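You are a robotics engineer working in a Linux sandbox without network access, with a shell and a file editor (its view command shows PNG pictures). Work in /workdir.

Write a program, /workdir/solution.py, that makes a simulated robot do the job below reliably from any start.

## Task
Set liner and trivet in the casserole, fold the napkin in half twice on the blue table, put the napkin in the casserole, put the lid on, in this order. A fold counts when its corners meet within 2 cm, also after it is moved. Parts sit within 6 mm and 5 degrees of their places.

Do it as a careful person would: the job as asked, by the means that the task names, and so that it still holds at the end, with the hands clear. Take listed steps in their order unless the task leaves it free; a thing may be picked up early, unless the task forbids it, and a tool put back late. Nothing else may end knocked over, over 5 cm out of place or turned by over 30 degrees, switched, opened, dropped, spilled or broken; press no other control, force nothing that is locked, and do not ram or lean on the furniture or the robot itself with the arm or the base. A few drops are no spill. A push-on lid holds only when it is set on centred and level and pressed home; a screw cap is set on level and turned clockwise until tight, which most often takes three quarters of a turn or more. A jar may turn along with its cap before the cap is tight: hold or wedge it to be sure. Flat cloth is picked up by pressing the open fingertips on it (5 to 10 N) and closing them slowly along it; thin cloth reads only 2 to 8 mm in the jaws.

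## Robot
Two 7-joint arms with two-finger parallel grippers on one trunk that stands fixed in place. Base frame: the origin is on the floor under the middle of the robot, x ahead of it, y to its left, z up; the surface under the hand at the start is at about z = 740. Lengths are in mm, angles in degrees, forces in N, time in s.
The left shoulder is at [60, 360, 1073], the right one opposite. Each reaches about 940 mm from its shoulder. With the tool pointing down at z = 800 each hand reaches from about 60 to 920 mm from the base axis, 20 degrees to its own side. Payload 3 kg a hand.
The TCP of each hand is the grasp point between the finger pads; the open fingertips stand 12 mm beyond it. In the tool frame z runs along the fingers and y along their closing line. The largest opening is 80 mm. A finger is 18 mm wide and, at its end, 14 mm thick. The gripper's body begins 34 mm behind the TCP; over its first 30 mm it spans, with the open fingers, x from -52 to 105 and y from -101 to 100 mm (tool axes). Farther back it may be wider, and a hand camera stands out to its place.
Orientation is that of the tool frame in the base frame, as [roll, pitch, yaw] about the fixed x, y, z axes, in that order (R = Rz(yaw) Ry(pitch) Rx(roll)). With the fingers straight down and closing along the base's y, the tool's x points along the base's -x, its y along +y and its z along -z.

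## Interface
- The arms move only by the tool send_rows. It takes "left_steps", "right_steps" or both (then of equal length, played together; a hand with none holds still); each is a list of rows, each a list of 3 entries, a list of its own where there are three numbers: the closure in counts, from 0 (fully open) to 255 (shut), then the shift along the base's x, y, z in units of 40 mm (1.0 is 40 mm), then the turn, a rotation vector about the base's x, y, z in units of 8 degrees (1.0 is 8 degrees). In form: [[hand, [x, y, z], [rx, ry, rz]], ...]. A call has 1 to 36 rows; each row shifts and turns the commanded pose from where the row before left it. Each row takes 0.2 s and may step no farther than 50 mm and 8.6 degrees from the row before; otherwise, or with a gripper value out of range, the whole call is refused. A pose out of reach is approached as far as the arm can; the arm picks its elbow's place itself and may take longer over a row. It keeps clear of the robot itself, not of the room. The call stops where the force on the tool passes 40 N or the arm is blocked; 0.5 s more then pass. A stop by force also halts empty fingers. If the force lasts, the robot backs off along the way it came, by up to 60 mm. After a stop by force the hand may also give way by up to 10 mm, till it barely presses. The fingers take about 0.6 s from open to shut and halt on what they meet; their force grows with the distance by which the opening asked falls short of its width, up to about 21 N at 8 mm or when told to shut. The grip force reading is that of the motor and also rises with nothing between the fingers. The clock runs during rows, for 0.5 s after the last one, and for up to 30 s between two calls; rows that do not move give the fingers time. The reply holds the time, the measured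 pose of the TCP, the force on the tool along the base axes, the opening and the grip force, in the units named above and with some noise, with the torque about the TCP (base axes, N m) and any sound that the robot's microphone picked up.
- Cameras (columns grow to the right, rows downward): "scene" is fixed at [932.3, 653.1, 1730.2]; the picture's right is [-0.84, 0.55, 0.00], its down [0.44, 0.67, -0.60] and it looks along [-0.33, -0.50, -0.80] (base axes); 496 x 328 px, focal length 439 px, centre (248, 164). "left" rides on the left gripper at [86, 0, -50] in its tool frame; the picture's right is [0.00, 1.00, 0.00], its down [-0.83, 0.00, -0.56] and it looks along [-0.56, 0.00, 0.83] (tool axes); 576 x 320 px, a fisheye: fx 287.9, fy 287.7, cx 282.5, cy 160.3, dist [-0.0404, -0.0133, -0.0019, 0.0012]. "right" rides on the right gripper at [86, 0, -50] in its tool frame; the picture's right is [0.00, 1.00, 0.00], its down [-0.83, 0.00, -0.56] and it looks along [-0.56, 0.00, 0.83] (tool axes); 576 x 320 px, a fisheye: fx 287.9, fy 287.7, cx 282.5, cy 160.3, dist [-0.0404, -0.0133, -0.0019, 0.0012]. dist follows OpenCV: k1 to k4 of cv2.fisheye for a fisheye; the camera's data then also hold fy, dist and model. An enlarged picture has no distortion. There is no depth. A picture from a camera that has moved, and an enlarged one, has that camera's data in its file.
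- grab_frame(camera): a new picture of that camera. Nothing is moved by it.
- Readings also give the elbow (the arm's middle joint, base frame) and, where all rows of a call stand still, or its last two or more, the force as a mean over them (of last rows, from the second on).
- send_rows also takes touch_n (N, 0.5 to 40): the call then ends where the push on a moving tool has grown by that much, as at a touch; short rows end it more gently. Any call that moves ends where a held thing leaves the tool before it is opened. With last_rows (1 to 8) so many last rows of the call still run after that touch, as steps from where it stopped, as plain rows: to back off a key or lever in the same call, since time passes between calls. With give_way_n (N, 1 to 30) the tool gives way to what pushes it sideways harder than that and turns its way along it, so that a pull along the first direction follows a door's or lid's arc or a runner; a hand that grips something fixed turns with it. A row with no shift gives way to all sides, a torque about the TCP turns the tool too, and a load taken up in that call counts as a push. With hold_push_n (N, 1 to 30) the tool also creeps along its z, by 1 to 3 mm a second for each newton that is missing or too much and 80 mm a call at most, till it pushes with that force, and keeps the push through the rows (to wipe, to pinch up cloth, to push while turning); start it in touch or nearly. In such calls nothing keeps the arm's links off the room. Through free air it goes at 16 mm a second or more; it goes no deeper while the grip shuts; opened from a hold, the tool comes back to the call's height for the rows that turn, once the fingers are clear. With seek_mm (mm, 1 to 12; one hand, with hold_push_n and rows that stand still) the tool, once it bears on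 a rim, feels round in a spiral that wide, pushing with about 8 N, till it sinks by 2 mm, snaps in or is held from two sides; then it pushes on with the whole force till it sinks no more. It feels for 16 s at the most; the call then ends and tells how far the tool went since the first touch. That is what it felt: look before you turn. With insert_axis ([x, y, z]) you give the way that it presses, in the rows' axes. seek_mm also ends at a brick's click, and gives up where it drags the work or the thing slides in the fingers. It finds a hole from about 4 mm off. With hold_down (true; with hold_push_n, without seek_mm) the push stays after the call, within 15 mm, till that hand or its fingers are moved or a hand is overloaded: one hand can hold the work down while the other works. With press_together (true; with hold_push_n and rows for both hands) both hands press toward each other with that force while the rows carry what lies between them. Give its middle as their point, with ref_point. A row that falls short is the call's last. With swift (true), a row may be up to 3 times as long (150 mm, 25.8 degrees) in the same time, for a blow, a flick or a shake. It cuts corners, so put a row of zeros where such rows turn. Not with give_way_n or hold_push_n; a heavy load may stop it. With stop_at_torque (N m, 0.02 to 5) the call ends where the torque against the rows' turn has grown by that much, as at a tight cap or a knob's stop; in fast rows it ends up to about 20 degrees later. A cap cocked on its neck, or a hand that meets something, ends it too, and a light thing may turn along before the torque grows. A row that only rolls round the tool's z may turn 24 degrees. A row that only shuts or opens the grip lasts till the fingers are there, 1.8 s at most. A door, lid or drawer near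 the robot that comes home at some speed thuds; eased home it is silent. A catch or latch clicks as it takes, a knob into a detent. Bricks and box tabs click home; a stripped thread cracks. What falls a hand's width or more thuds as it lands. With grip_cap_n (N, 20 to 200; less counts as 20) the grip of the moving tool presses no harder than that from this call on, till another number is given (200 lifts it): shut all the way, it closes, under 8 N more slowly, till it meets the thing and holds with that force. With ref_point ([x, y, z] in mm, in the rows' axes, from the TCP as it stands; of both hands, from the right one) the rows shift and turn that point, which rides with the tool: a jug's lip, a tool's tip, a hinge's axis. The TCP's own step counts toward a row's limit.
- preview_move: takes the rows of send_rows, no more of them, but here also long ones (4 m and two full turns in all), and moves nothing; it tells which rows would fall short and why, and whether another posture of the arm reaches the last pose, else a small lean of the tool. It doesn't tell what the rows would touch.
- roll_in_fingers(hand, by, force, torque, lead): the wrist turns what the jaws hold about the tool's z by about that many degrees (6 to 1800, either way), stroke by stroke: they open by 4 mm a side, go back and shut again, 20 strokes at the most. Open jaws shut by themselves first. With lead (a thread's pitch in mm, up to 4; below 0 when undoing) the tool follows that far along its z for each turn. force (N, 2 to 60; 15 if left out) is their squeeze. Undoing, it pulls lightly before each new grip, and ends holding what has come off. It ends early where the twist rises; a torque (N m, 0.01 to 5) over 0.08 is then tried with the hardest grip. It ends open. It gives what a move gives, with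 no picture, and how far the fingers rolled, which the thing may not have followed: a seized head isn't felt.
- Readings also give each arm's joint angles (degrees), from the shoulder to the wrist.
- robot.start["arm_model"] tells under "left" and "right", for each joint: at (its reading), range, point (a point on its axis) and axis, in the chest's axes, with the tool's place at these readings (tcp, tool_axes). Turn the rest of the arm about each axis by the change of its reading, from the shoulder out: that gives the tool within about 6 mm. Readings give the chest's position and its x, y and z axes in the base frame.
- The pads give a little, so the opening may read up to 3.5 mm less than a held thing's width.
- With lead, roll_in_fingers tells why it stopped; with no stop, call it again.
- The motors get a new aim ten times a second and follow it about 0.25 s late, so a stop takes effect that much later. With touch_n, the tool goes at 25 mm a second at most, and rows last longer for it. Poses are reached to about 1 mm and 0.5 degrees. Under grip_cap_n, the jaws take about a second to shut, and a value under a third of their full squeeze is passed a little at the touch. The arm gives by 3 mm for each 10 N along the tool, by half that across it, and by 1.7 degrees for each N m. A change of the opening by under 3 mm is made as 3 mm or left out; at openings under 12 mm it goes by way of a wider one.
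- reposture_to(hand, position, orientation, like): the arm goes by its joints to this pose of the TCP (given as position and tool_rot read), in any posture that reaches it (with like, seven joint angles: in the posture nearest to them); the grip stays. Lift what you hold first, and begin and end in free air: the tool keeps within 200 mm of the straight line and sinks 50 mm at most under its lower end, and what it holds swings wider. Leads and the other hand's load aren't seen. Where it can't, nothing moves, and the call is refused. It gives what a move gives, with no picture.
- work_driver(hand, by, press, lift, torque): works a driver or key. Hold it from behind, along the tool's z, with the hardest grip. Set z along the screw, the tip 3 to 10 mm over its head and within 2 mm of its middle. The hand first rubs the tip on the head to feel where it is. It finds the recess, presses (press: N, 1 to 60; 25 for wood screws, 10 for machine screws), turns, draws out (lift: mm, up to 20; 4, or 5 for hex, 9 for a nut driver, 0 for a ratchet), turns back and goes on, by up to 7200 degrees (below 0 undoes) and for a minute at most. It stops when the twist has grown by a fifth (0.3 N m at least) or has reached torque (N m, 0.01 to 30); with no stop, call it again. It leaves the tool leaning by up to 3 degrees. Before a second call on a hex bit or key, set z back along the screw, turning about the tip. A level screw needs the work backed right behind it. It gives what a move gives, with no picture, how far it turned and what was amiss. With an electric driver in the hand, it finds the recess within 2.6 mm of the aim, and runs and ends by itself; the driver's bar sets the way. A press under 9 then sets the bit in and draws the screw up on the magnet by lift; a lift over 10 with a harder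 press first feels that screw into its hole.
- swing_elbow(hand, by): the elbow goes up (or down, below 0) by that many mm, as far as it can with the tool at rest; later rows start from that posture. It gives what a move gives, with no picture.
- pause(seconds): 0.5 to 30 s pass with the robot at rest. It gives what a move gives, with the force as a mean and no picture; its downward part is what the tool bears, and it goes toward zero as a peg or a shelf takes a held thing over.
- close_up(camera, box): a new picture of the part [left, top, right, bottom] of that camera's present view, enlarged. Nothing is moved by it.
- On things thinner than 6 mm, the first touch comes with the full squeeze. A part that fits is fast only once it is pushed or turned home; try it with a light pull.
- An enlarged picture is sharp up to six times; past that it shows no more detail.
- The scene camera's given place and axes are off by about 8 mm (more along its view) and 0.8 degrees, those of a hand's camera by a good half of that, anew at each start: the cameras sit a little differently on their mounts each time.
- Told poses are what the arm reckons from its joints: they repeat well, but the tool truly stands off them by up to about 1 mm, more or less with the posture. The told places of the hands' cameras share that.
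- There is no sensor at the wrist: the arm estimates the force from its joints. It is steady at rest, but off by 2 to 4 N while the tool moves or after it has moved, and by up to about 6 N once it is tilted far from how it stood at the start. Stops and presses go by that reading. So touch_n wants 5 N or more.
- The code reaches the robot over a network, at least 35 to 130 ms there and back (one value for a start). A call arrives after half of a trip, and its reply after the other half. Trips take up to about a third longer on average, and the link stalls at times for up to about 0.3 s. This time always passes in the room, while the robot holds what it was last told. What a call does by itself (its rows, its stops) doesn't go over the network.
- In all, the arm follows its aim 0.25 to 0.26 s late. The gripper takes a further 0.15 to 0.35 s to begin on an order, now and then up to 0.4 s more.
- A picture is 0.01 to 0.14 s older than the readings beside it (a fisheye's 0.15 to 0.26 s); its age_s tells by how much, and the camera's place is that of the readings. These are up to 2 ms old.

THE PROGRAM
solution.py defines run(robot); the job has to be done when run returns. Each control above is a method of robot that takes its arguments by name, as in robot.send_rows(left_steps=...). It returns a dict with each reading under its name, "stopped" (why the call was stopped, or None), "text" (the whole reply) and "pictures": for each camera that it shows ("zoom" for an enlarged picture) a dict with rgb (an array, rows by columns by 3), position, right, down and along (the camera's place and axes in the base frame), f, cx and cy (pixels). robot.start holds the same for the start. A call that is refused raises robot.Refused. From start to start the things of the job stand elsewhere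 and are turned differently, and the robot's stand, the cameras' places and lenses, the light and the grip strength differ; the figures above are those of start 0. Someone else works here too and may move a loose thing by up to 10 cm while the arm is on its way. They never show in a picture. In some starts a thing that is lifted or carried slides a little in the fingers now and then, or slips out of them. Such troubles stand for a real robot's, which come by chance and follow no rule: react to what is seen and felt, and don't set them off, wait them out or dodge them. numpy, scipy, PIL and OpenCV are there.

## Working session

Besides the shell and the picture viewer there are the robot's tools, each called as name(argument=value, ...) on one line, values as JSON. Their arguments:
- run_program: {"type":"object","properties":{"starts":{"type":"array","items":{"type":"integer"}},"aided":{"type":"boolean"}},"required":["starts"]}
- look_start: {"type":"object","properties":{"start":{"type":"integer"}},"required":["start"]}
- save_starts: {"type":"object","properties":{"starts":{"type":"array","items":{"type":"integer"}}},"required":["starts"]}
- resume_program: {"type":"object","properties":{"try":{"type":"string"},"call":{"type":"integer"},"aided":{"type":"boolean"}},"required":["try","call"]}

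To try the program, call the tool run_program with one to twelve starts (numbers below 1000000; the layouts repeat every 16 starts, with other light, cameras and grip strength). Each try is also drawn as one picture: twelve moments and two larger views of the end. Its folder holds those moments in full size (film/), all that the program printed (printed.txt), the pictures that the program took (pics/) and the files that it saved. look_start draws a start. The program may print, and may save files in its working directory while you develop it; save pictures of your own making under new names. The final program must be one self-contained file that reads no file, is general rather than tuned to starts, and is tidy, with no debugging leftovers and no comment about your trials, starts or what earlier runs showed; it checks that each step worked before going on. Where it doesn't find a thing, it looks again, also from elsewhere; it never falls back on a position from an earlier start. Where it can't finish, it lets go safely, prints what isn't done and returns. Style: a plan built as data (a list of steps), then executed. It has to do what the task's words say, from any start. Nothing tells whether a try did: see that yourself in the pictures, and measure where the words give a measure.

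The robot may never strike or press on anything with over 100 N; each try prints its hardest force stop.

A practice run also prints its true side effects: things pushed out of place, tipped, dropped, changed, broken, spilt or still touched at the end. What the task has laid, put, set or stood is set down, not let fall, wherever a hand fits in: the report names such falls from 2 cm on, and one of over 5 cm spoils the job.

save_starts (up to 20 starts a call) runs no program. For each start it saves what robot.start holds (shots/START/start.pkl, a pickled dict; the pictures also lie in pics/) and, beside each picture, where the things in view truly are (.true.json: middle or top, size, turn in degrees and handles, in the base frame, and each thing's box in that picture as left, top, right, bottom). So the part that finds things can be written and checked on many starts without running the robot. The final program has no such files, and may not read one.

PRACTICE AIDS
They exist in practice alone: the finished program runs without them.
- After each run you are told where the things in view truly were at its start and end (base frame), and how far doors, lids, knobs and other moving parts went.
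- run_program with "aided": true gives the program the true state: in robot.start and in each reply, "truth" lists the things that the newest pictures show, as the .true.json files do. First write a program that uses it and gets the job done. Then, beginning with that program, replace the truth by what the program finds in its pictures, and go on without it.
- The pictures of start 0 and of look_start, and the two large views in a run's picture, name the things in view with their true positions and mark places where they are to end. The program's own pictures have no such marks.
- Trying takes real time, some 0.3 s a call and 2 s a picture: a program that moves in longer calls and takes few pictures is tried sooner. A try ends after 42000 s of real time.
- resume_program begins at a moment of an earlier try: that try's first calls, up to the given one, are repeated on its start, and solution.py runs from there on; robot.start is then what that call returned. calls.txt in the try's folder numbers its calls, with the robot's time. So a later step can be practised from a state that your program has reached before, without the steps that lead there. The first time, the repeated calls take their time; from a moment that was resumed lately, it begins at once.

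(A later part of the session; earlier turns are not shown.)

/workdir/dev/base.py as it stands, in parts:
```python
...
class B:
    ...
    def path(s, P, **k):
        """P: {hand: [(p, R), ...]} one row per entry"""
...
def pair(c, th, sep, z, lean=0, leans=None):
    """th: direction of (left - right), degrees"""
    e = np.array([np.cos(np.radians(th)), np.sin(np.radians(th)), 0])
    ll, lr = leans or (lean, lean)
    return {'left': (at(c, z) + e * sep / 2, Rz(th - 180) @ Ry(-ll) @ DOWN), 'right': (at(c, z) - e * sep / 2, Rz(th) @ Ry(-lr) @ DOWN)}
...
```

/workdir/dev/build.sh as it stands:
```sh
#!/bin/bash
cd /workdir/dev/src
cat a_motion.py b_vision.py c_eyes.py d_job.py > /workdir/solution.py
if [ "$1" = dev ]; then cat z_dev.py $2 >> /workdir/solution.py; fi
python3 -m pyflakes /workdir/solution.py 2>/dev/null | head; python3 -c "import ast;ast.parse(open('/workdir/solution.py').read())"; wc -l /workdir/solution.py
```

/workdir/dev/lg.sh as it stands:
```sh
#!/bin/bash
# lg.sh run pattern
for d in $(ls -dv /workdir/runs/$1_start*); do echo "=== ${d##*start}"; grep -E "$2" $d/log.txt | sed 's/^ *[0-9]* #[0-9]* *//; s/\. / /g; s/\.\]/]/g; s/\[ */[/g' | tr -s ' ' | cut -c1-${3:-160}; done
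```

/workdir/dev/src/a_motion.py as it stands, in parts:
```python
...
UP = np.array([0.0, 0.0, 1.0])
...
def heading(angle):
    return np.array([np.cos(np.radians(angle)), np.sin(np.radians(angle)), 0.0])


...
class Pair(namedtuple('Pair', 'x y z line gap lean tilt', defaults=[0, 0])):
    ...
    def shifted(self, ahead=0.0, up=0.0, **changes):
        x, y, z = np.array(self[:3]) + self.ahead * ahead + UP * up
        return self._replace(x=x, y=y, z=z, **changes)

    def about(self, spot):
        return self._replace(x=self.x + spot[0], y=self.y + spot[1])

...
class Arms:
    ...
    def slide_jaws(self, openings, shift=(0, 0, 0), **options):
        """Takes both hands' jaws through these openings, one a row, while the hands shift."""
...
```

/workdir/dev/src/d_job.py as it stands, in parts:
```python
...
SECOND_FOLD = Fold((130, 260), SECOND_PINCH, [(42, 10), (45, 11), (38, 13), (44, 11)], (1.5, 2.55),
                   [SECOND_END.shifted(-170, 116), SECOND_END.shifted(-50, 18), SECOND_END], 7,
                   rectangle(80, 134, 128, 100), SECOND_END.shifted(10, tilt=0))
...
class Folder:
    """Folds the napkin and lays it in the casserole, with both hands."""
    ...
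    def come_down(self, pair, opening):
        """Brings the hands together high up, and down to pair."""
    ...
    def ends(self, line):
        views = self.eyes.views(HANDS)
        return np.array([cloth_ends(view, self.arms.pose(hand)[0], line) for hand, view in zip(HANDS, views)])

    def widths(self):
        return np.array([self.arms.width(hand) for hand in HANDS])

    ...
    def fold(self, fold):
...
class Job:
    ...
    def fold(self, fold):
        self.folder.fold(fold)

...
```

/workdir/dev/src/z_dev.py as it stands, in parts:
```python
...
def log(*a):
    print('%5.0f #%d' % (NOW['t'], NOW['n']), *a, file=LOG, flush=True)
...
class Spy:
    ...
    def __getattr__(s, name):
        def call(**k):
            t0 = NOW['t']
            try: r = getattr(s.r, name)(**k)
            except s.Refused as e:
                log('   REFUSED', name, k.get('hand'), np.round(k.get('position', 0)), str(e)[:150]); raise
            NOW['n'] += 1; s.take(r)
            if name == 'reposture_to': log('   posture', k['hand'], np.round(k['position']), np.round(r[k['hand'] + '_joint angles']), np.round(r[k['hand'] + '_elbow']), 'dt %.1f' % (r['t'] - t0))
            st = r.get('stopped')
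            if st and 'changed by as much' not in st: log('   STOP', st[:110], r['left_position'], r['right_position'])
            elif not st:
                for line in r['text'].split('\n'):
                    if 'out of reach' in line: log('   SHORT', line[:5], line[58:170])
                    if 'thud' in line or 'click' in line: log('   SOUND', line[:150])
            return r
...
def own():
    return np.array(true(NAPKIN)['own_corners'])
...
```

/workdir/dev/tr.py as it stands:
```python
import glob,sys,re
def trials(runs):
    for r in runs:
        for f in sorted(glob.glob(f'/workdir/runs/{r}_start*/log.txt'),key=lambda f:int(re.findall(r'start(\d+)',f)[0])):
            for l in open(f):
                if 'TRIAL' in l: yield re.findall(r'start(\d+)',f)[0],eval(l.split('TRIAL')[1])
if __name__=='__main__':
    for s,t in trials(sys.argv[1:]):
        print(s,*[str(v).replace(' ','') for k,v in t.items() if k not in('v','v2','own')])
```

View /workdir/dev/m.png

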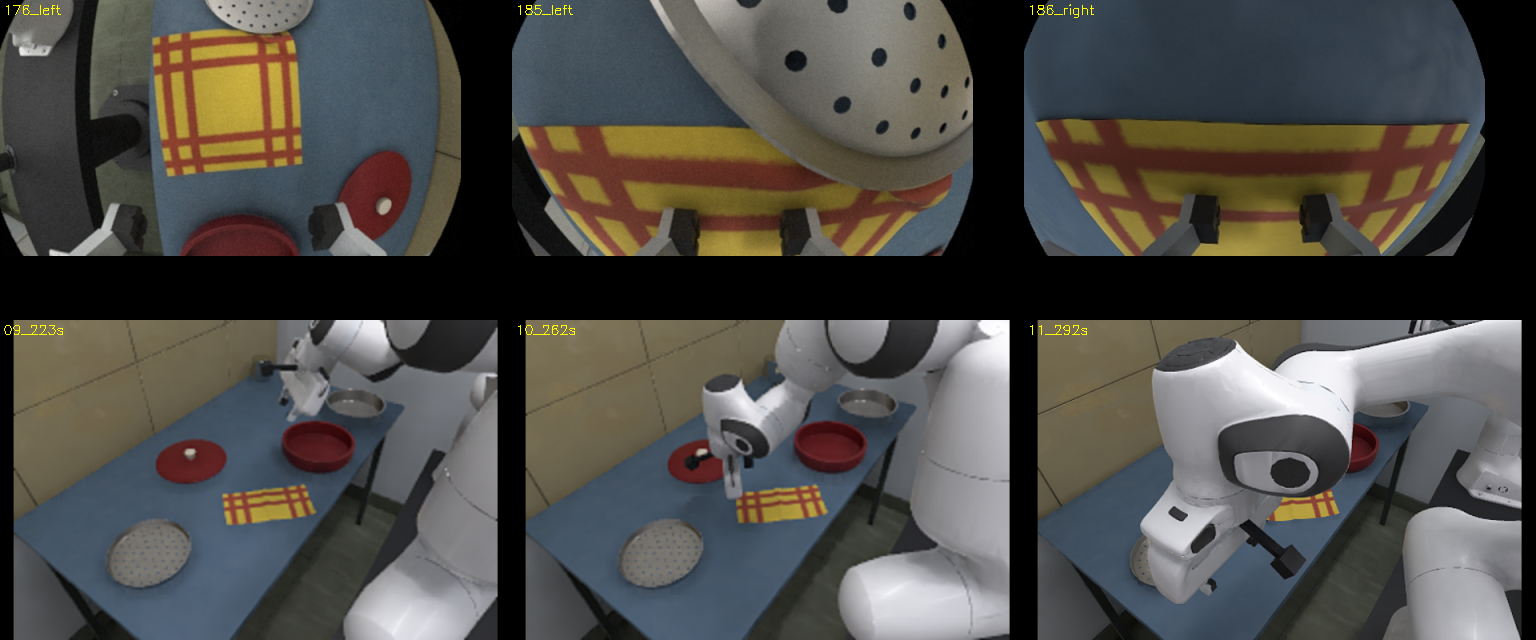

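```bash
cd /workdir; for s in 0 8 3 13; do echo == $s; sed -n '/TRIAL/,$p' runs/030_start$s/log.txt | grep -E "cloth|release|scoop|slid" | sed 's/^ *[0-9]* #[0-9]* *//; s/cloth \[[^]]*\]//; s/\. / /g' | tr -s ' ' | uniq | head -9 | cut -c1-130; done; python3 - <<'E'
import sys; sys.path.insert(0,'dev')
from tr import *
for s,t in trials(['030']): print(s,t['n'],str(t['own']).replace(' ',''),t['v'],t['v2'])
E
```

```text
== 0
 line 46.9 256x125 box [-127 128 -65 63.] own [[128,-63],[-128,-54],[-127,-62],[128,-65]] S 257 top 14.0
release [0 1.9]
 line 49.3 254x126 box [-125 127 -65 64.] own [[126,-63],[-127,-53],[-125,-63],[126,-65]] S 253 top 20.0
release [0 1.9]
== 8
 line 44.2 256x127 box [-129 129 -64 64.] own [[130,-62],[-128,-60],[-129,-64],[129,-64]] S 259 top 9.0
release [0 0.]
 line 42.9 254x126 box [-127 128 -64 64.] own [[128,-62],[-125,-60],[-127,-64],[127,-64]] S 255 top 9.0
release [0 0.]
== 3
 line 38.5 248x125 box [-126 126 -66 65.] own [[122,-62],[-129,-59],[-126,-66],[122,-62]] S 250 top 11.0
release [0 0.]
 line 38.6 250x124 box [-128 128 -64 65.] own [[123,-63],[-130,-58],[-128,-64],[123,-63]] S 252 top 12.0
scoop [1.9 1.9]
release [1.9 1.9]
 line 134.2 125x253 box [ -65 64 -125 128.] own [[-60,-125],[-55,131],[-65,128],[-63,-125]] S 256 top 14.0
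 line 40.1 249x124 box [-128 125 -64 65.] own [[125,-62],[-131,-60],[-128,-64],[123,-63]] S 256 top 14.0
scoop [1.5 1.9]
release [1.9 1.9]
== 13
 line 41.6 251x123 box [-128 127 -67 63.] own [[127,-64],[-131,-57],[-128,-64],[126,-67]] S 258 top 14.0
release [0 1.8]
 line 43.1 250x122 box [-129 126 -66 59.] own [[126,-63],[-131,-58],[-129,-64],[125,-66]] S 257 top 14.0
scoop [1.8 1.8]
release [1.8 1.8]
 line 135.2 123x252 box [ -67 60 -127 128.] own [[-61,-129],[-58,128],[-64,128],[-67,-126]] S 257 top 14.0
 line 40.6 250x123 box [-130 126 -67 60.] own [[130,-61],[-128,-63],[-130,-64],[123,-67]] S 259 top 13.0
scoop [1.8 1.8]
release [1.8 1.8]
0 0 [[-60,-126],[-51,133],[-63,130],[-64,-128]] [29, 18, 20, 22] [24, 23, 18, 20]
1 0 [[-59,-130],[-58,129],[-64,130],[-64,-129]] [14, 14, 16, 16] [25, 22, 14, 16]
2 0 [[-59,-130],[-57,129],[-64,128],[-64,-130]] [10, 10, 12, 13] [16, 13, 10, 11]
3 0 [[-59,-128],[-57,131],[-64,130],[-62,-128]] [10, 14, 10, 18] [14, 16, 8, 16]
3 1 [[-60,-125],[-55,131],[-65,128],[-63,-125]] [8, 18, 18, 20] [12, 27, 16, 22]
3 2 [[-63,-124],[-58,129],[-64,128],[-62,-126]] [22, 15, 21, 20] [22, 24, 24, 20]
3 3 [[-59,-124],[-56,129],[-65,128],[-62,-125]] [16, 15, 22, 22] [22, 23, 26, 18]
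3 4 [[-60,-124],[-58,128],[-64,128],[-62,-125]] [18, 18, 18, 20] [22, 42, 21, 12]
8 0 [[-59,-130],[-58,128],[-64,129],[-64,-129]] [13, 14, 14, 16] [26, 21, 17, 16]
9 0 [[-60,-130],[-57,130],[-64,128],[-65,-130]] [20, 24, 22, 28] [28, 28, 19, 26]
10 0 [[-59,-130],[-55,130],[-62,128],[-63,-130]] [19, 10, 16, 12] [25, 20, 19, 16]
12 0 [[-59,-131],[-58,128],[-63,128],[-64,-130]] [12, 18, 17, 18] [16, 13, 13, 16]
13 0 [[-59,-133],[-59,127],[-64,129],[-66,-129]] [13, 2, 10, 17] [24, 8, 9, 16]
13 1 [[-61,-129],[-58,128],[-64,128],[-67,-126]] [12, 20, 20, 19] [21, 28, 20, 16]
13 2 [[-60,-130],[-62,126],[-65,129],[-66,-125]] [18, 24, 18, 20] [22, 32, 16, 14]
13 3 [[-61,-131],[-63,125],[-64,129],[-67,-124]] [18, 26, 16, 18] [22, 20, 16, 11]
13 4 [[-62,-129],[-63,129],[-65,129],[-66,-126]] [14, 16, 16, 16] [14, 8, 10, 12]
14 0 [[-61,-130],[-59,128],[-64,128],[-65,-130]] [22, 16, 23, 24] [30, 32, 22, 21]
15 0 [[-61,-130],[-57,130],[-65,128],[-64,-130]] [16, 8, 18, 20] [42, 18, 16, 18]
```

```bash
cd /workdir/dev/src; cat > y_pinch.py <<'E'
def pinch(f, pair, fold):
    arms = f.arms
    rng = np.random.default_rng(int(abs(arms.robot.start['left_position'][0] * 1000 + arms.robot.start['right_position'][1] * 10)) + SEED + fold.size[0])
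    V = (V1, V2)[fold is SECOND_FOLD]; w, stop, clear, push, off = V[rng.integers(len(V))]
    centre = np.array(pair[:3]); pair = pair.about(heading(pair.line) * off)
    f.come_down(pair.shifted(up=6), w)
    b = f.ends(pair.line); C0 = own(); e = heading(pair.line + 90)
    def drawn():
        d = ((C0 - own()) @ e * np.sign((C0 - centre) @ e)).round().astype(int); return d[[0, 1, 3, 2]].tolist()
    arms.slide_jaws([w] * 8, hold_push_n=push)
    if stop == 0:
        arms.slide_jaws([*np.arange(w - 4, 12, -4), 0, 0, 0], hold_push_n=push)
    else:
        arms.slide_jaws([*np.linspace(w, stop, (w - stop) // 4 + 1)[1:], stop, stop], hold_push_n=push)
        arms.slide_jaws([stop] * 2, UP * (clear + 0.3 * push)); arms.slide_jaws([0] * 4)
    v = (b - f.ends(pair.line)).ravel().round().astype(int).tolist(); d1, w1 = drawn(), f.widths().tolist()
    arms.slide_jaws([0] * 4, UP * (16 - (stop > 0) * (clear + 2)))
    log('TRIAL', repr(dict(n=int(fold is SECOND_FOLD) + 1, V=(w, stop, clear, push, off), v=v, d1=d1, w1=w1, w2=f.widths().tolist(), own=((C0 - centre) @ np.array([heading(pair.line), e]).T).round().astype(int).tolist())))
Folder.pinch = pinch
SEED = 0
V1 = [(38, 0, 0, 8, 0), (50, 18, 3, 8, 0)]
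V2 = [(48, 13, 2, 8, 3), (50, 18, 2, 8, 3), (52, 18, 4, 8, 3), (54, 22, 4, 8, 3)]
E
../build.sh dev y_pinch.py; cd /workdir; python3 -c "import solution" ; rm -f log.txt
cat > dev/tr.py <<'E'
import glob,sys,re
for r in sys.argv[1:]:
    for f in sorted(glob.glob(f'/workdir/runs/{r}_start*/log.txt'),key=lambda f:int(re.findall(r'start(\d+)',f)[0])):
        out=[re.findall(r'start(\d+)',f)[0]]; want=False
        for l in open(f):
            if 'TRIAL' in l:
                t=eval(l.split('TRIAL')[1]); out+=['\n   ' if t['n']==2 else '',t['V'],t['d1'],t['w1'],t['w2']]
            if ' release' in l: want=True; out.append('r'+l.split('release')[1].strip().replace(' ',','))
            if ' scoop' in l: out.append('| sc'+l.split('scoop')[1].strip().replace(' ',','))
            if want and 'own' in l:
                want=False; o=eval(re.findall(r'own (\S+)',l)[0]); S=int(re.findall(r'S (\d+)',l)[0])
                out.append(('S%d'%S+str([[p[0]-o[0][0],p[1]-o[0][1]] for p in o[1:]])) if S<200 else 'E%s'%[[o[0][0]-o[3][0],o[0][1]-o[3][1]],[o[1][0]-o[2][0],o[1][1]-o[2][1]]])
        print(*[x if isinstance(x,str) and '\n' in x else str(x).replace(' ','') for x in out])
E
```

```text
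1207 /workdir/solution.py
```

run_program(starts=[0,1,2,3,8,9,10,11,12,13,14,15], aided=true)

```text
start 0: the program ran to its end; ended at 517 s after 293 calls; force stops 0; side effects: none; picture: runs/031_start0/film.png
truly, at the start (base frame, mm): casserole middle [498.0, -149.0, 768.0], turned -96.0 degrees; steel liner middle [669.0, -461.0, 767.0], turned -122.0 degrees; steel trivet middle [554.0, 423.0, 750.0], turned 29.0 degrees; napkin middle [500.0, 133.0, 741.0], its own corners [[367.0, 257.0, 741.0], [380.0, -2.0, 742.0], [632.0, 8.0, 743.0], [626.0, 267.0, 742.0]], 100% lying open; blue table top [700.0, 0.0, 740.0], turned -90.0 degrees; casserole top [498.0, -149.0, 756.0], turned -96.0 degrees; casserole lid middle [856.0, 51.0, 763.0], turned -134.0 degrees
truly, at the end (base frame, mm): casserole middle [497.0, -148.0, 768.0], turned -96.0 degrees; blue table top [700.0, 0.0, 740.0], turned -90.0 degrees; casserole lid middle [496.0, -146.0, 817.0], turned -134.0 degrees
set the liner in the casserole: stopped in row 6 (right hand): the held thing left the tool; the commanded pose is now the measured one
Done.

start 1: the program ran to its end; ended at 738 s after 435 calls; force stops 0; side effects: none; picture: runs/031_start1/film.png
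truly, at the start (base frame, mm): casserole middle [540.0, -216.0, 768.0], turned -106.0 degrees; steel liner middle [477.0, -517.0, 767.0], turned -87.0 degrees; steel trivet middle [647.0, 396.0, 750.0], turned 77.0 degrees; napkin middle [520.0, 88.0, 741.0], its own corners [[384.0, 208.0, 741.0], [405.0, -50.0, 743.0], [656.0, -33.0, 743.0], [642.0, 225.0, 742.0]], 100% lying open; blue table top [700.0, -50.0, 740.0], turned -90.0 degrees; casserole top [540.0, -216.0, 756.0], turned -106.0 degrees; casserole lid middle [857.0, 0.0, 763.0], turned 103.0 degrees
truly, at the end (base frame, mm): casserole middle [539.0, -216.0, 768.0], turned -106.0 degrees; steel liner middle [538.0, -215.0, 775.0], turned -84.0 degrees; steel trivet middle [538.0, -213.0, 762.0], turned 77.0 degrees; napkin middle [532.0, -217.0, 760.0], its own corners [[588.0, -289.0, 761.0], [565.0, -291.0, 760.0], [564.0, -292.0, 757.0], [568.0, -297.0, 771.0]], 27% lying open; blue table top [700.0, -50.0, 740.0], turned -90.0 degrees; casserole top [539.0, -216.0, 756.0], turned -106.0 degrees; casserole lid middle [857.0, 0.0, 763.0], turned 103.0 degrees
set the trivet in the liner: the trivet has been moved
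put the napkin in the casserole: the fingers did not get the whole crease
put the napkin in the casserole: the fingers did not get the whole crease
put the lid on: a hand cannot get to its pose
put the lid on: a hand cannot get to its pose
put the lid on: a hand cannot get to its pose
put the lid on: a hand cannot get to its pose
put the lid on: a hand cannot get to its pose
put the lid on: a hand cannot get to its pose
Not done: put the lid on

start 2: the program ran to its end; ended at 488 s after 268 calls; force stops 0; side effects: none; picture: runs/031_start2/film.png
truly, at the start (base frame, mm): casserole middle [496.0, -159.0, 768.0], turned -91.0 degrees; steel liner middle [523.0, -466.0, 767.0], turned -34.0 degrees; steel trivet middle [578.0, 430.0, 750.0], turned -170.0 degrees; napkin middle [520.0, 138.0, 741.0], its own corners [[384.0, 258.0, 741.0], [405.0, 0.0, 743.0], [656.0, 17.0, 743.0], [642.0, 275.0, 742.0]], 100% lying open; blue table top [700.0, 0.0, 740.0], turned -90.0 degrees; casserole top [496.0, -159.0, 756.0], turned -91.0 degrees; casserole lid middle [844.0, 65.0, 763.0], turned 87.0 degrees
truly, at the end (base frame, mm): casserole middle [495.0, -159.0, 768.0], turned -91.0 degrees; steel liner middle [494.0, -157.0, 775.0], turned -38.0 degrees; steel trivet middle [495.0, -156.0, 762.0], turned -172.0 degrees; blue table top [700.0, 0.0, 740.0], turned -90.0 degrees; casserole lid middle [495.0, -156.0, 817.0], turned 87.0 degrees
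Done.

start 3: the program ran to its end; ended at 460 s after 257 calls; force stops 0; side effects: none; picture: runs/031_start3/film.png
truly, at the start (base frame, mm): casserole middle [482.0, -195.0, 768.0], turned -89.0 degrees; steel liner middle [469.0, -516.0, 767.0], turned 132.0 degrees; steel trivet middle [603.0, 375.0, 750.0], turned 15.0 degrees; napkin middle [520.0, 88.0, 741.0], its own corners [[384.0, 208.0, 741.0], [405.0, -50.0, 743.0], [656.0, -33.0, 743.0], [642.0, 225.0, 742.0]], 100% lying open; blue table top [700.0, -50.0, 740.0], turned -90.0 degrees; casserole top [482.0, -195.0, 756.0], turned -89.0 degrees; casserole lid middle [850.0, -39.0, 763.0], turned 21.0 degrees
truly, at the end (base frame, mm): casserole middle [482.0, -195.0, 768.0], turned -89.0 degrees; steel liner middle [480.0, -193.0, 775.0], turned 129.0 degrees; steel trivet middle [481.0, -192.0, 762.0], turned 15.0 degrees; napkin middle [478.0, -181.0, 762.0], its own corners [[558.0, -211.0, 780.0], [538.0, -206.0, 756.0], [509.0, -259.0, 757.0], [504.0, -266.0, 759.0]], 29% lying open; blue table top [700.0, -50.0, 740.0], turned -90.0 degrees; casserole lid middle [480.0, -195.0, 817.0], turned 21.0 degrees
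Done.

start 8: the program ran to its end; ended at 532 s after 300 calls; force stops 0; side effects: none; picture: runs/031_start8/film.png
truly, at the start (base frame, mm): casserole middle [494.0, -245.0, 768.0], turned -91.0 degrees; steel liner middle [493.0, -565.0, 767.0], turned -121.0 degrees; steel trivet middle [643.0, 386.0, 750.0], turned 94.0 degrees; napkin middle [482.0, 34.0, 741.0], its own corners [[349.0, 157.0, 741.0], [363.0, -101.0, 742.0], [615.0, -90.0, 743.0], [607.0, 168.0, 742.0]], 100% lying open; blue table top [700.0, -100.0, 740.0], turned -90.0 degrees; casserole top [494.0, -245.0, 756.0], turned -91.0 degrees; casserole lid middle [822.0, 41.0, 763.0], turned 1.0 degrees
truly, at the end (base frame, mm): casserole middle [494.0, -245.0, 768.0], turned -91.0 degrees; steel liner middle [493.0, -243.0, 775.0], turned -121.0 degrees; napkin middle [491.0, -242.0, 760.0], its own corners [[530.0, -321.0, 763.0], [511.0, -266.0, 757.0], [512.0, -322.0, 757.0], [528.0, -322.0, 768.0]], 27% lying open; blue table top [700.0, -100.0, 740.0], turned -90.0 degrees; casserole lid middle [493.0, -243.0, 817.0], turned 1.0 degrees
put the napkin in the casserole: the fingers did not get the whole crease
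Done.

start 9: the program ran to its end; ended at 546 s after 306 calls; force stops 0; side effects: none; picture: runs/031_start9/film.png
truly, at the start (base frame, mm): casserole middle [550.0, -176.0, 768.0], turned 177.0 degrees; steel liner middle [523.0, -487.0, 767.0], turned -179.0 degrees; steel trivet middle [671.0, 473.0, 750.0], turned 165.0 degrees; napkin middle [570.0, 138.0, 741.0], its own corners [[434.0, 258.0, 741.0], [455.0, 0.0, 743.0], [706.0, 17.0, 743.0], [692.0, 275.0, 742.0]], 100% lying open; blue table top [750.0, 0.0, 740.0], turned -90.0 degrees; casserole top [550.0, -176.0, 756.0], turned 177.0 degrees; casserole lid middle [912.0, -101.0, 763.0], turned 67.0 degrees
truly, at the end (base frame, mm): casserole middle [550.0, -176.0, 768.0], turned 177.0 degrees; steel liner middle [549.0, -175.0, 775.0], turned -176.0 degrees; steel trivet middle [550.0, -172.0, 762.0], turned 165.0 degrees; blue table top [750.0, 0.0, 740.0], turned -90.0 degrees; casserole lid middle [550.0, -175.0, 817.0], turned 68.0 degrees
put the lid on: stopped in row 4 (right hand): the held thing left the tool; the commanded pose is now the measured one
Done.

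start 10: the program ran to its end; ended at 550 s after 308 calls; force stops 0; side effects: none; picture: runs/031_start10/film.png
truly, at the start (base frame, mm): casserole middle [542.0, -234.0, 768.0], turned -91.0 degrees; steel liner middle [536.0, -524.0, 767.0], turned 17.0 degrees; steel trivet middle [589.0, 376.0, 750.0], turned 124.0 degrees; napkin middle [559.0, 81.0, 741.0], its own corners [[430.0, 209.0, 741.0], [436.0, -50.0, 742.0], [688.0, -47.0, 743.0], [688.0, 211.0, 742.0]], 100% lying open; blue table top [750.0, -50.0, 740.0], turned -90.0 degrees; casserole top [542.0, -234.0, 756.0], turned -91.0 degrees; casserole lid middle [897.0, -172.0, 763.0], turned 137.0 degrees
truly, at the end (base frame, mm): casserole middle [540.0, -234.0, 768.0], turned -91.0 degrees; steel liner middle [540.0, -234.0, 775.0], turned 19.0 degrees; steel trivet middle [539.0, -231.0, 762.0], turned 126.0 degrees; blue table top [750.0, -50.0, 740.0], turned -90.0 degrees; casserole lid middle [541.0, -235.0, 817.0], turned 137.0 degrees
put the lid on: the lid has been moved
Done.

start 11: the program ran to its end; ended at 475 s after 260 calls; force stops 0; side effects: none; picture: runs/031_start11/film.png
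truly, at the start (base frame, mm): casserole middle [508.0, -188.0, 768.0], turned -93.0 degrees; steel liner middle [588.0, -511.0, 767.0], turned -61.0 degrees; steel trivet middle [541.0, 359.0, 750.0], turned 6.0 degrees; napkin middle [487.0, 113.0, 741.0], its own corners [[347.0, 228.0, 741.0], [376.0, -29.0, 742.0], [627.0, -3.0, 743.0], [604.0, 254.0, 742.0]], 100% lying open; blue table top [700.0, -50.0, 740.0], turned -90.0 degrees; casserole top [508.0, -188.0, 756.0], turned -93.0 degrees; casserole lid middle [828.0, -72.0, 763.0], turned -113.0 degrees
truly, at the end (base frame, mm): casserole middle [508.0, -188.0, 768.0], turned -93.0 degrees; steel liner middle [510.0, -186.0, 775.0], turned -62.0 degrees; steel trivet middle [510.0, -186.0, 762.0], turned 8.0 degrees; blue table top [700.0, -50.0, 740.0], turned -90.0 degrees; casserole lid middle [510.0, -187.0, 817.0], turned -113.0 degrees
Done.

start 12: the program ran to its end; ended at 473 s after 258 calls; force stops 0; side effects: none; picture: runs/031_start12/film.png
truly, at the start (base frame, mm): casserole middle [582.0, -53.0, 768.0], turned -93.0 degrees; steel liner middle [595.0, -346.0, 767.0], turned -103.0 degrees; steel trivet middle [665.0, 528.0, 750.0], turned 135.0 degrees; napkin middle [494.0, 243.0, 741.0], its own corners [[365.0, 370.0, 741.0], [371.0, 112.0, 742.0], [623.0, 115.0, 743.0], [623.0, 373.0, 742.0]], 100% lying open; blue table top [700.0, 100.0, 740.0], turned -90.0 degrees; casserole top [582.0, -53.0, 756.0], turned -93.0 degrees; casserole lid middle [894.0, 166.0, 763.0], turned 124.0 degrees
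truly, at the end (base frame, mm): casserole middle [582.0, -53.0, 768.0], turned -93.0 degrees; steel liner middle [581.0, -52.0, 775.0], turned -102.0 degrees; blue table top [700.0, 100.0, 740.0], turned -90.0 degrees; casserole lid middle [583.0, -51.0, 817.0], turned 125.0 degrees
set the trivet in the liner: the trivet is not seated
Done.

start 13: the program ran to its end; ended at 541 s after 313 calls; force stops 1, the hardest at 46 N; side effects: none; picture: runs/031_start13/film.png
truly, at the start (base frame, mm): casserole middle [542.0, -111.0, 768.0], turned -93.0 degrees; steel liner middle [550.0, -445.0, 767.0], turned -87.0 degrees; steel trivet middle [540.0, 488.0, 750.0], turned -117.0 degrees; napkin middle [482.0, 177.0, 741.0], its own corners [[342.0, 292.0, 741.0], [372.0, 35.0, 741.0], [622.0, 61.0, 743.0], [599.0, 318.0, 742.0]], 100% lying open; blue table top [700.0, 50.0, 740.0], turned -90.0 degrees; casserole top [542.0, -111.0, 756.0], turned -93.0 degrees; casserole lid middle [855.0, 178.0, 763.0], turned 23.0 degrees
truly, at the end (base frame, mm): casserole middle [542.0, -112.0, 768.0], turned -93.0 degrees; steel liner middle [541.0, -113.0, 775.0], turned -85.0 degrees; steel trivet middle [540.0, -112.0, 762.0], turned -115.0 degrees; blue table top [700.0, 50.0, 740.0], turned -90.0 degrees; casserole lid middle [541.0, -113.0, 817.0], turned 22.0 degrees
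set the liner in the casserole: the liner has been moved
put the napkin in the casserole: a hand cannot get to its pose
Done.

start 14: the program ran to its end; ended at 430 s after 264 calls; force stops 1, the hardest at 40 N; side effects: none; picture: runs/031_start14/film.png
truly, at the start (base frame, mm): casserole middle [563.0, -42.0, 768.0], turned -86.0 degrees; steel liner middle [593.0, -367.0, 767.0], turned 60.0 degrees; steel trivet middle [511.0, 587.0, 750.0], turned 79.0 degrees; napkin middle [545.0, 233.0, 741.0], its own corners [[408.0, 352.0, 741.0], [431.0, 94.0, 742.0], [682.0, 113.0, 743.0], [666.0, 371.0, 742.0]], 100% lying open; blue table top [750.0, 100.0, 740.0], turned -90.0 degrees; casserole top [563.0, -42.0, 756.0], turned -86.0 degrees; casserole lid middle [882.0, 107.0, 763.0], turned -92.0 degrees
truly, at the end (base frame, mm): casserole middle [562.0, -41.0, 768.0], turned -86.0 degrees; steel liner middle [563.0, -39.0, 775.0], turned 60.0 degrees; steel trivet middle [563.0, -39.0, 762.0], turned 81.0 degrees; napkin middle [524.0, 233.0, 748.0], its own corners [[638.0, 291.0, 742.0], [524.0, 241.0, 740.0], [559.0, 153.0, 741.0], [554.0, 137.0, 742.0]], 35% lying open; blue table top [750.0, 100.0, 740.0], turned -90.0 degrees; casserole top [562.0, -41.0, 756.0], turned -86.0 degrees; casserole lid middle [882.0, 107.0, 763.0], turned -92.0 degrees
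set the trivet in the liner: the trivet has been moved
fold the napkin in half again: the corners do not meet
fold the napkin in half again: the napkin does not lie as it should for this fold
fold the napkin in half again: the napkin does not lie as it should for this fold
fold the napkin in half again: the napkin does not lie as it should for this fold
fold the napkin in half again: the napkin does not lie as it should for this fold
fold the napkin in half again: the napkin does not lie as it should for this fold
fold the napkin in half again: the napkin does not lie as it should for this fold
fold the napkin in half again: the napkin does not lie as it should for this fold
Not done: fold the napkin in half again; put the napkin in the casserole; put the lid on

start 15: the program ran to its end; ended at 625 s after 343 calls; force stops 0; side effects: none; picture: runs/031_start15/film.png
truly, at the start (base frame, mm): casserole middle [499.0, -134.0, 768.0], turned 11.0 degrees; steel liner middle [487.0, -423.0, 767.0], turned 179.0 degrees; steel trivet middle [630.0, 499.0, 750.0], turned 116.0 degrees; napkin middle [520.0, 188.0, 741.0], its own corners [[384.0, 308.0, 741.0], [405.0, 50.0, 743.0], [656.0, 67.0, 743.0], [642.0, 325.0, 742.0]], 100% lying open; blue table top [700.0, 50.0, 740.0], turned -90.0 degrees; casserole top [499.0, -134.0, 756.0], turned 11.0 degrees; casserole lid middle [850.0, 70.0, 763.0], turned 177.0 degrees
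truly, at the end (base frame, mm): casserole middle [498.0, -134.0, 768.0], turned 11.0 degrees; blue table top [700.0, 50.0, 740.0], turned -90.0 degrees; casserole lid middle [497.0, -132.0, 817.0], turned 177.0 degrees
put the napkin in the casserole: the fingers did not get the whole crease
put the napkin in the casserole: the fingers did not get the whole crease
put the napkin in the casserole: the fingers did not get the whole crease
put the napkin in the casserole: the fingers did not get the whole crease
Done.
```

```bash
cd /workdir; python3 dev/tr.py 031; dev/lg.sh 031 'REFUSED|STOP|SHORT|seated.*False' 190 | awk '/^===/{h=$0; delete s; next} {k=substr($0,1,11) substr($0,25,25)} !(k in s){s[k]=1; print h, $0}' | sed 's/the commanded pose is now[^[]*//; s/(1 is at the shoulder)//' | head -30
```

```text
0  (38,0,0,8,0) [19,16,18,15] [1.9,4.8] [1.9,1.9] r[1.9,1.9] E[[4,-1],[5,1]] 
    (54,22,4,8,3) [11,25,26,25] [4.3,3.1] [4.3,3.1] r[4.3,3.1] S46[[-23,29],[-29,36],[-29,25]] |sc[2.6,2.4] r[2.6,2.4] S43[[-22,28],[-26,33],[-25,22]]
1  (50,18,3,8,0) [14,17,11,28] [1.6,2.0] [1.6,2.0] r[1.6,2.,] E[[10,0],[8,-1]] 
    (54,22,4,8,3) [14,27,25,27] [3.2,3.1] [3.2,3.1] r[3.2,3.1] S27[[-8,20],[-13,24],[-17,15]] r[2.5,2.2] S26[[-10,17],[-15,21],[-17,15]] r[2.2,2.3] S27[[-10,19],[-16,22],[-20,16]] |sc[2.3,3.1] r[2.3,3.1] S25[[-9,21],[-11,22],[-14,16]]
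2  (50,18,3,8,0) [29,14,28,23] [2.0,2.0] [2.0,2.0] r[2.,,2.4] E[[6,-7],[-4,-7]] 
    (54,22,4,8,3) [17,23,24,27] [3.7,3.1] [3.7,3.1] r[3.7,3.1] S23[[5,7],[-8,21],[-13,17]] |sc[2.4,2.7] r[2.4,2.7] S20[[3,8],[-4,19],[-13,14]]
3  (50,18,3,8,0) [34,12,26,21] [2.2,2.2] [2.2,2.2] r[2.2,2.6] E[[6,-6],[19,-9]] 
    (52,18,4,8,3) [16,15,18,17] [3.3,10.4] [3.3,10.4] r[,3.3,10.4] S58[[-7,-3],[-49,25],[-47,18]] |sc[3.7,2.2] r[3.,,2.2] S79[[1,21],[-58,36],[-65,40]]
8  (38,0,0,8,0) [19,18,17,14] [1.9,1.9] [1.9,1.9] r[1.9,1.9] E[[5,1],[6,1]] 
    (54,22,4,8,3) [26,7,27,23] [3.6,3.1] [3.6,3.1] r[3.6,3.1] S43[[27,-18],[-5,12],[-5,3]] r[2.4,2.,] S43[[28,-20],[-3,10],[-2,0]] |sc[2.6,2.4] r[2.6,2.2] S60[[47,35],[-6,16],[-1,1]]
9  (38,0,0,8,0) [18,19,18,13] [1.9,1.9] [1.9,1.9] r[1.9,1.9] E[[3,1],[7,1]] 
    (48,13,2,8,3) [17,16,18,15] [3.2,3.5] [3.2,3.5] r[3.2,3.2] S14[[2,3],[-8,12],[-1,2]] |sc[2.4,3.,] r[2.4,3.,] S29[[3,0],[-2,30],[2,6]]
10  (38,0,0,8,0) [20,17,17,15] [1.9,3.8] [1.9,1.9] r[1.9,1.9] E[[5,2],[9,1]] 
    (50,18,2,8,3) [21,16,21,19] [2.9,9.9] [2.9,9.6] r[2.9,2.6] S68[[49,13],[-5,9],[-19,19]] |sc[2.6,2.2] r[2.6,2.2] S64[[48,27],[5,23],[-15,17]]
11  (38,0,0,8,0) [18,17,18,13] [1.6,2.0] [1.6,1.6] r[2.,2.] E[[4,0],[7,2]] 
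    (48,13,2,8,3) [20,18,28,18] [3.6,3.2] [2.4,3.2] r[2.4,3.2] S17[[6,3],[2,13],[-10,6]] |sc[3.2,3.2] r[3.2,3.2] S27[[-5,5],[-17,21],[-14,13]]
12  (50,18,3,8,0) [32,13,26,22] [2.0,2.0] [2.0,2.0] r[2.,,2.2] E[[11,-9],[22,-8]] 
    (50,18,2,8,3) [21,25,21,20] [2.2,8.7] [2.2,8.4] r[2.2,3.1] S31[[24,19],[-1,19],[-2,8]] |sc[2.8,3.6] r[2.8,3.4] S30[[26,15],[-3,17],[-3,8]]
13  (38,0,0,8,0) [19,18,19,14] [2.0,2.0] [2.0,2.0] r[2.,2.] E[[4,0],[7,1]] 
    (50,18,2,8,3) [21,16,34,26] [10.3,3.1] [10.3,3.1] r[2.9,3.1] S26[[17,4],[-1,23],[-8,12]] |sc[2.9,2.2] r[2.9,2.2] S29[[6,1],[-8,27],[-7,11]]
14  (50,18,3,8,0) [14,13,16,27] [1.9,2.0] [1.9,2.0] r[1.9,2.,] E[[9,-14],[-15,-10]] 
    (50,18,2,8,3) [16,21,20,19] [2.0,9.4] [2.0,9.2] r[2.,,2.4] S174[[-106,74],[-158,-2],[-174,-5]]
15  (38,0,0,8,0) [18,17,18,15] [1.8,1.8] [1.8,1.8] r[1.8,1.8] E[[5,0],[7,1]] 
    (48,13,2,8,3) [8,17,16,19] [2.5,2.0] [2.4,2.0] r[2.4,2.,] S70[[-6,52],[-54,32],[-63,31]] r[2.2,1.4] S64[[-4,56],[-52,36],[-58,23]] r[2.5,1.3] S63[[0,59],[-50,37],[-52,26]] r[2.4,2.,] S66[[2,62],[-51,38],[-54,27]] r[2.5,2.,] S66[[3,60],[-52,42],[-52,29]] |sc[2.7,1.7] r[2.7,1.7] S90[[17,88],[-46,70],[-46,25]]
=== 0 STOP stopped in row 6 (right hand): the held thing left the tool; [320.4, 480.0, 1079.8] [560.9, -459.8, 884.3]
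=== 0 STOP stopped in row 7 (left hand): the arm was blocked (arm near the other arm); [474.2, 238.7, 807.5] [457.4, 129.3, 807.6]
=== 1 SHORT left row 6 (row 6: the arm would meet the other arm; short by 5.0 mm and 0.0 degrees)
=== 1 REFUSED reposture_to right [858 -1 900] it found no way there; nothing moved
=== 1 SHORT right row 15 (row 15: the arm would meet the other arm; short by 12.0 mm and 4.0 degrees)
=== 1 SHORT right row 2 (row 2: the arm would meet the other arm; short by 11.0 mm and 3.0 degrees)
=== 1 REFUSED reposture_to left [857 0 900] it found no way there; nothing moved
=== 1 SHORT left row 17 (row 17: the arm would meet the other arm; short by 18.0 mm and 5.0 degrees)
=== 1 REFUSED reposture_to right [858 -0 900] it found no way there; nothing moved
=== 2 STOP stopped in row 6 (left hand): the arm was blocked (arm near the other arm); [480.7, 242.0, 812.6] [468.0, 123.7, 812.7]
=== 3 SHORT left row 1 (row 1: the arm would meet the other arm; short by 5.0 mm and 0.0 degrees)
=== 9 STOP stopped in row 4 (right hand): the held thing left the tool; [320.2, 479.7, 1079.8] [871.2, -113.7, 846.4]
=== 12 seated trivet False su 0.58 [0.3 2.1] [2 4 -6] 0
=== 13 REFUSED reposture_to right [369 217 1061] it found no way there; nothing moved
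=== 13 STOP stopped in row 8 (left hand): the force on the tool passed its limit at 46 N (the readings are from after the [468.7, 298.0, 753.2] [483.9, 129.5, 754.2]
=== 13 STOP stopped in row 7 (left hand): the arm was blocked (arm near the other arm); [474.7, 264.1, 804.6] [454.9, 159.5, 804.8]
=== 14 STOP stopped in row 1 (right hand): the force on the tool passed its limit at 40 N (the readings are from after the [672.9, 114.8, 1105.2] [453.8, -41.5, 808.1]
=== 15 STOP stopped in row 11 (left hand): the arm was blocked (arm near the other arm); [523.7, 241.7, 781.9] [519.2, 143.1, 782.1]
=== 15 STOP stopped in row 1 (left hand): the arm was blocked (forearm on the other arm); [523.7, 240.2, 761.9] [519.7, 143.3, 762.3]
```

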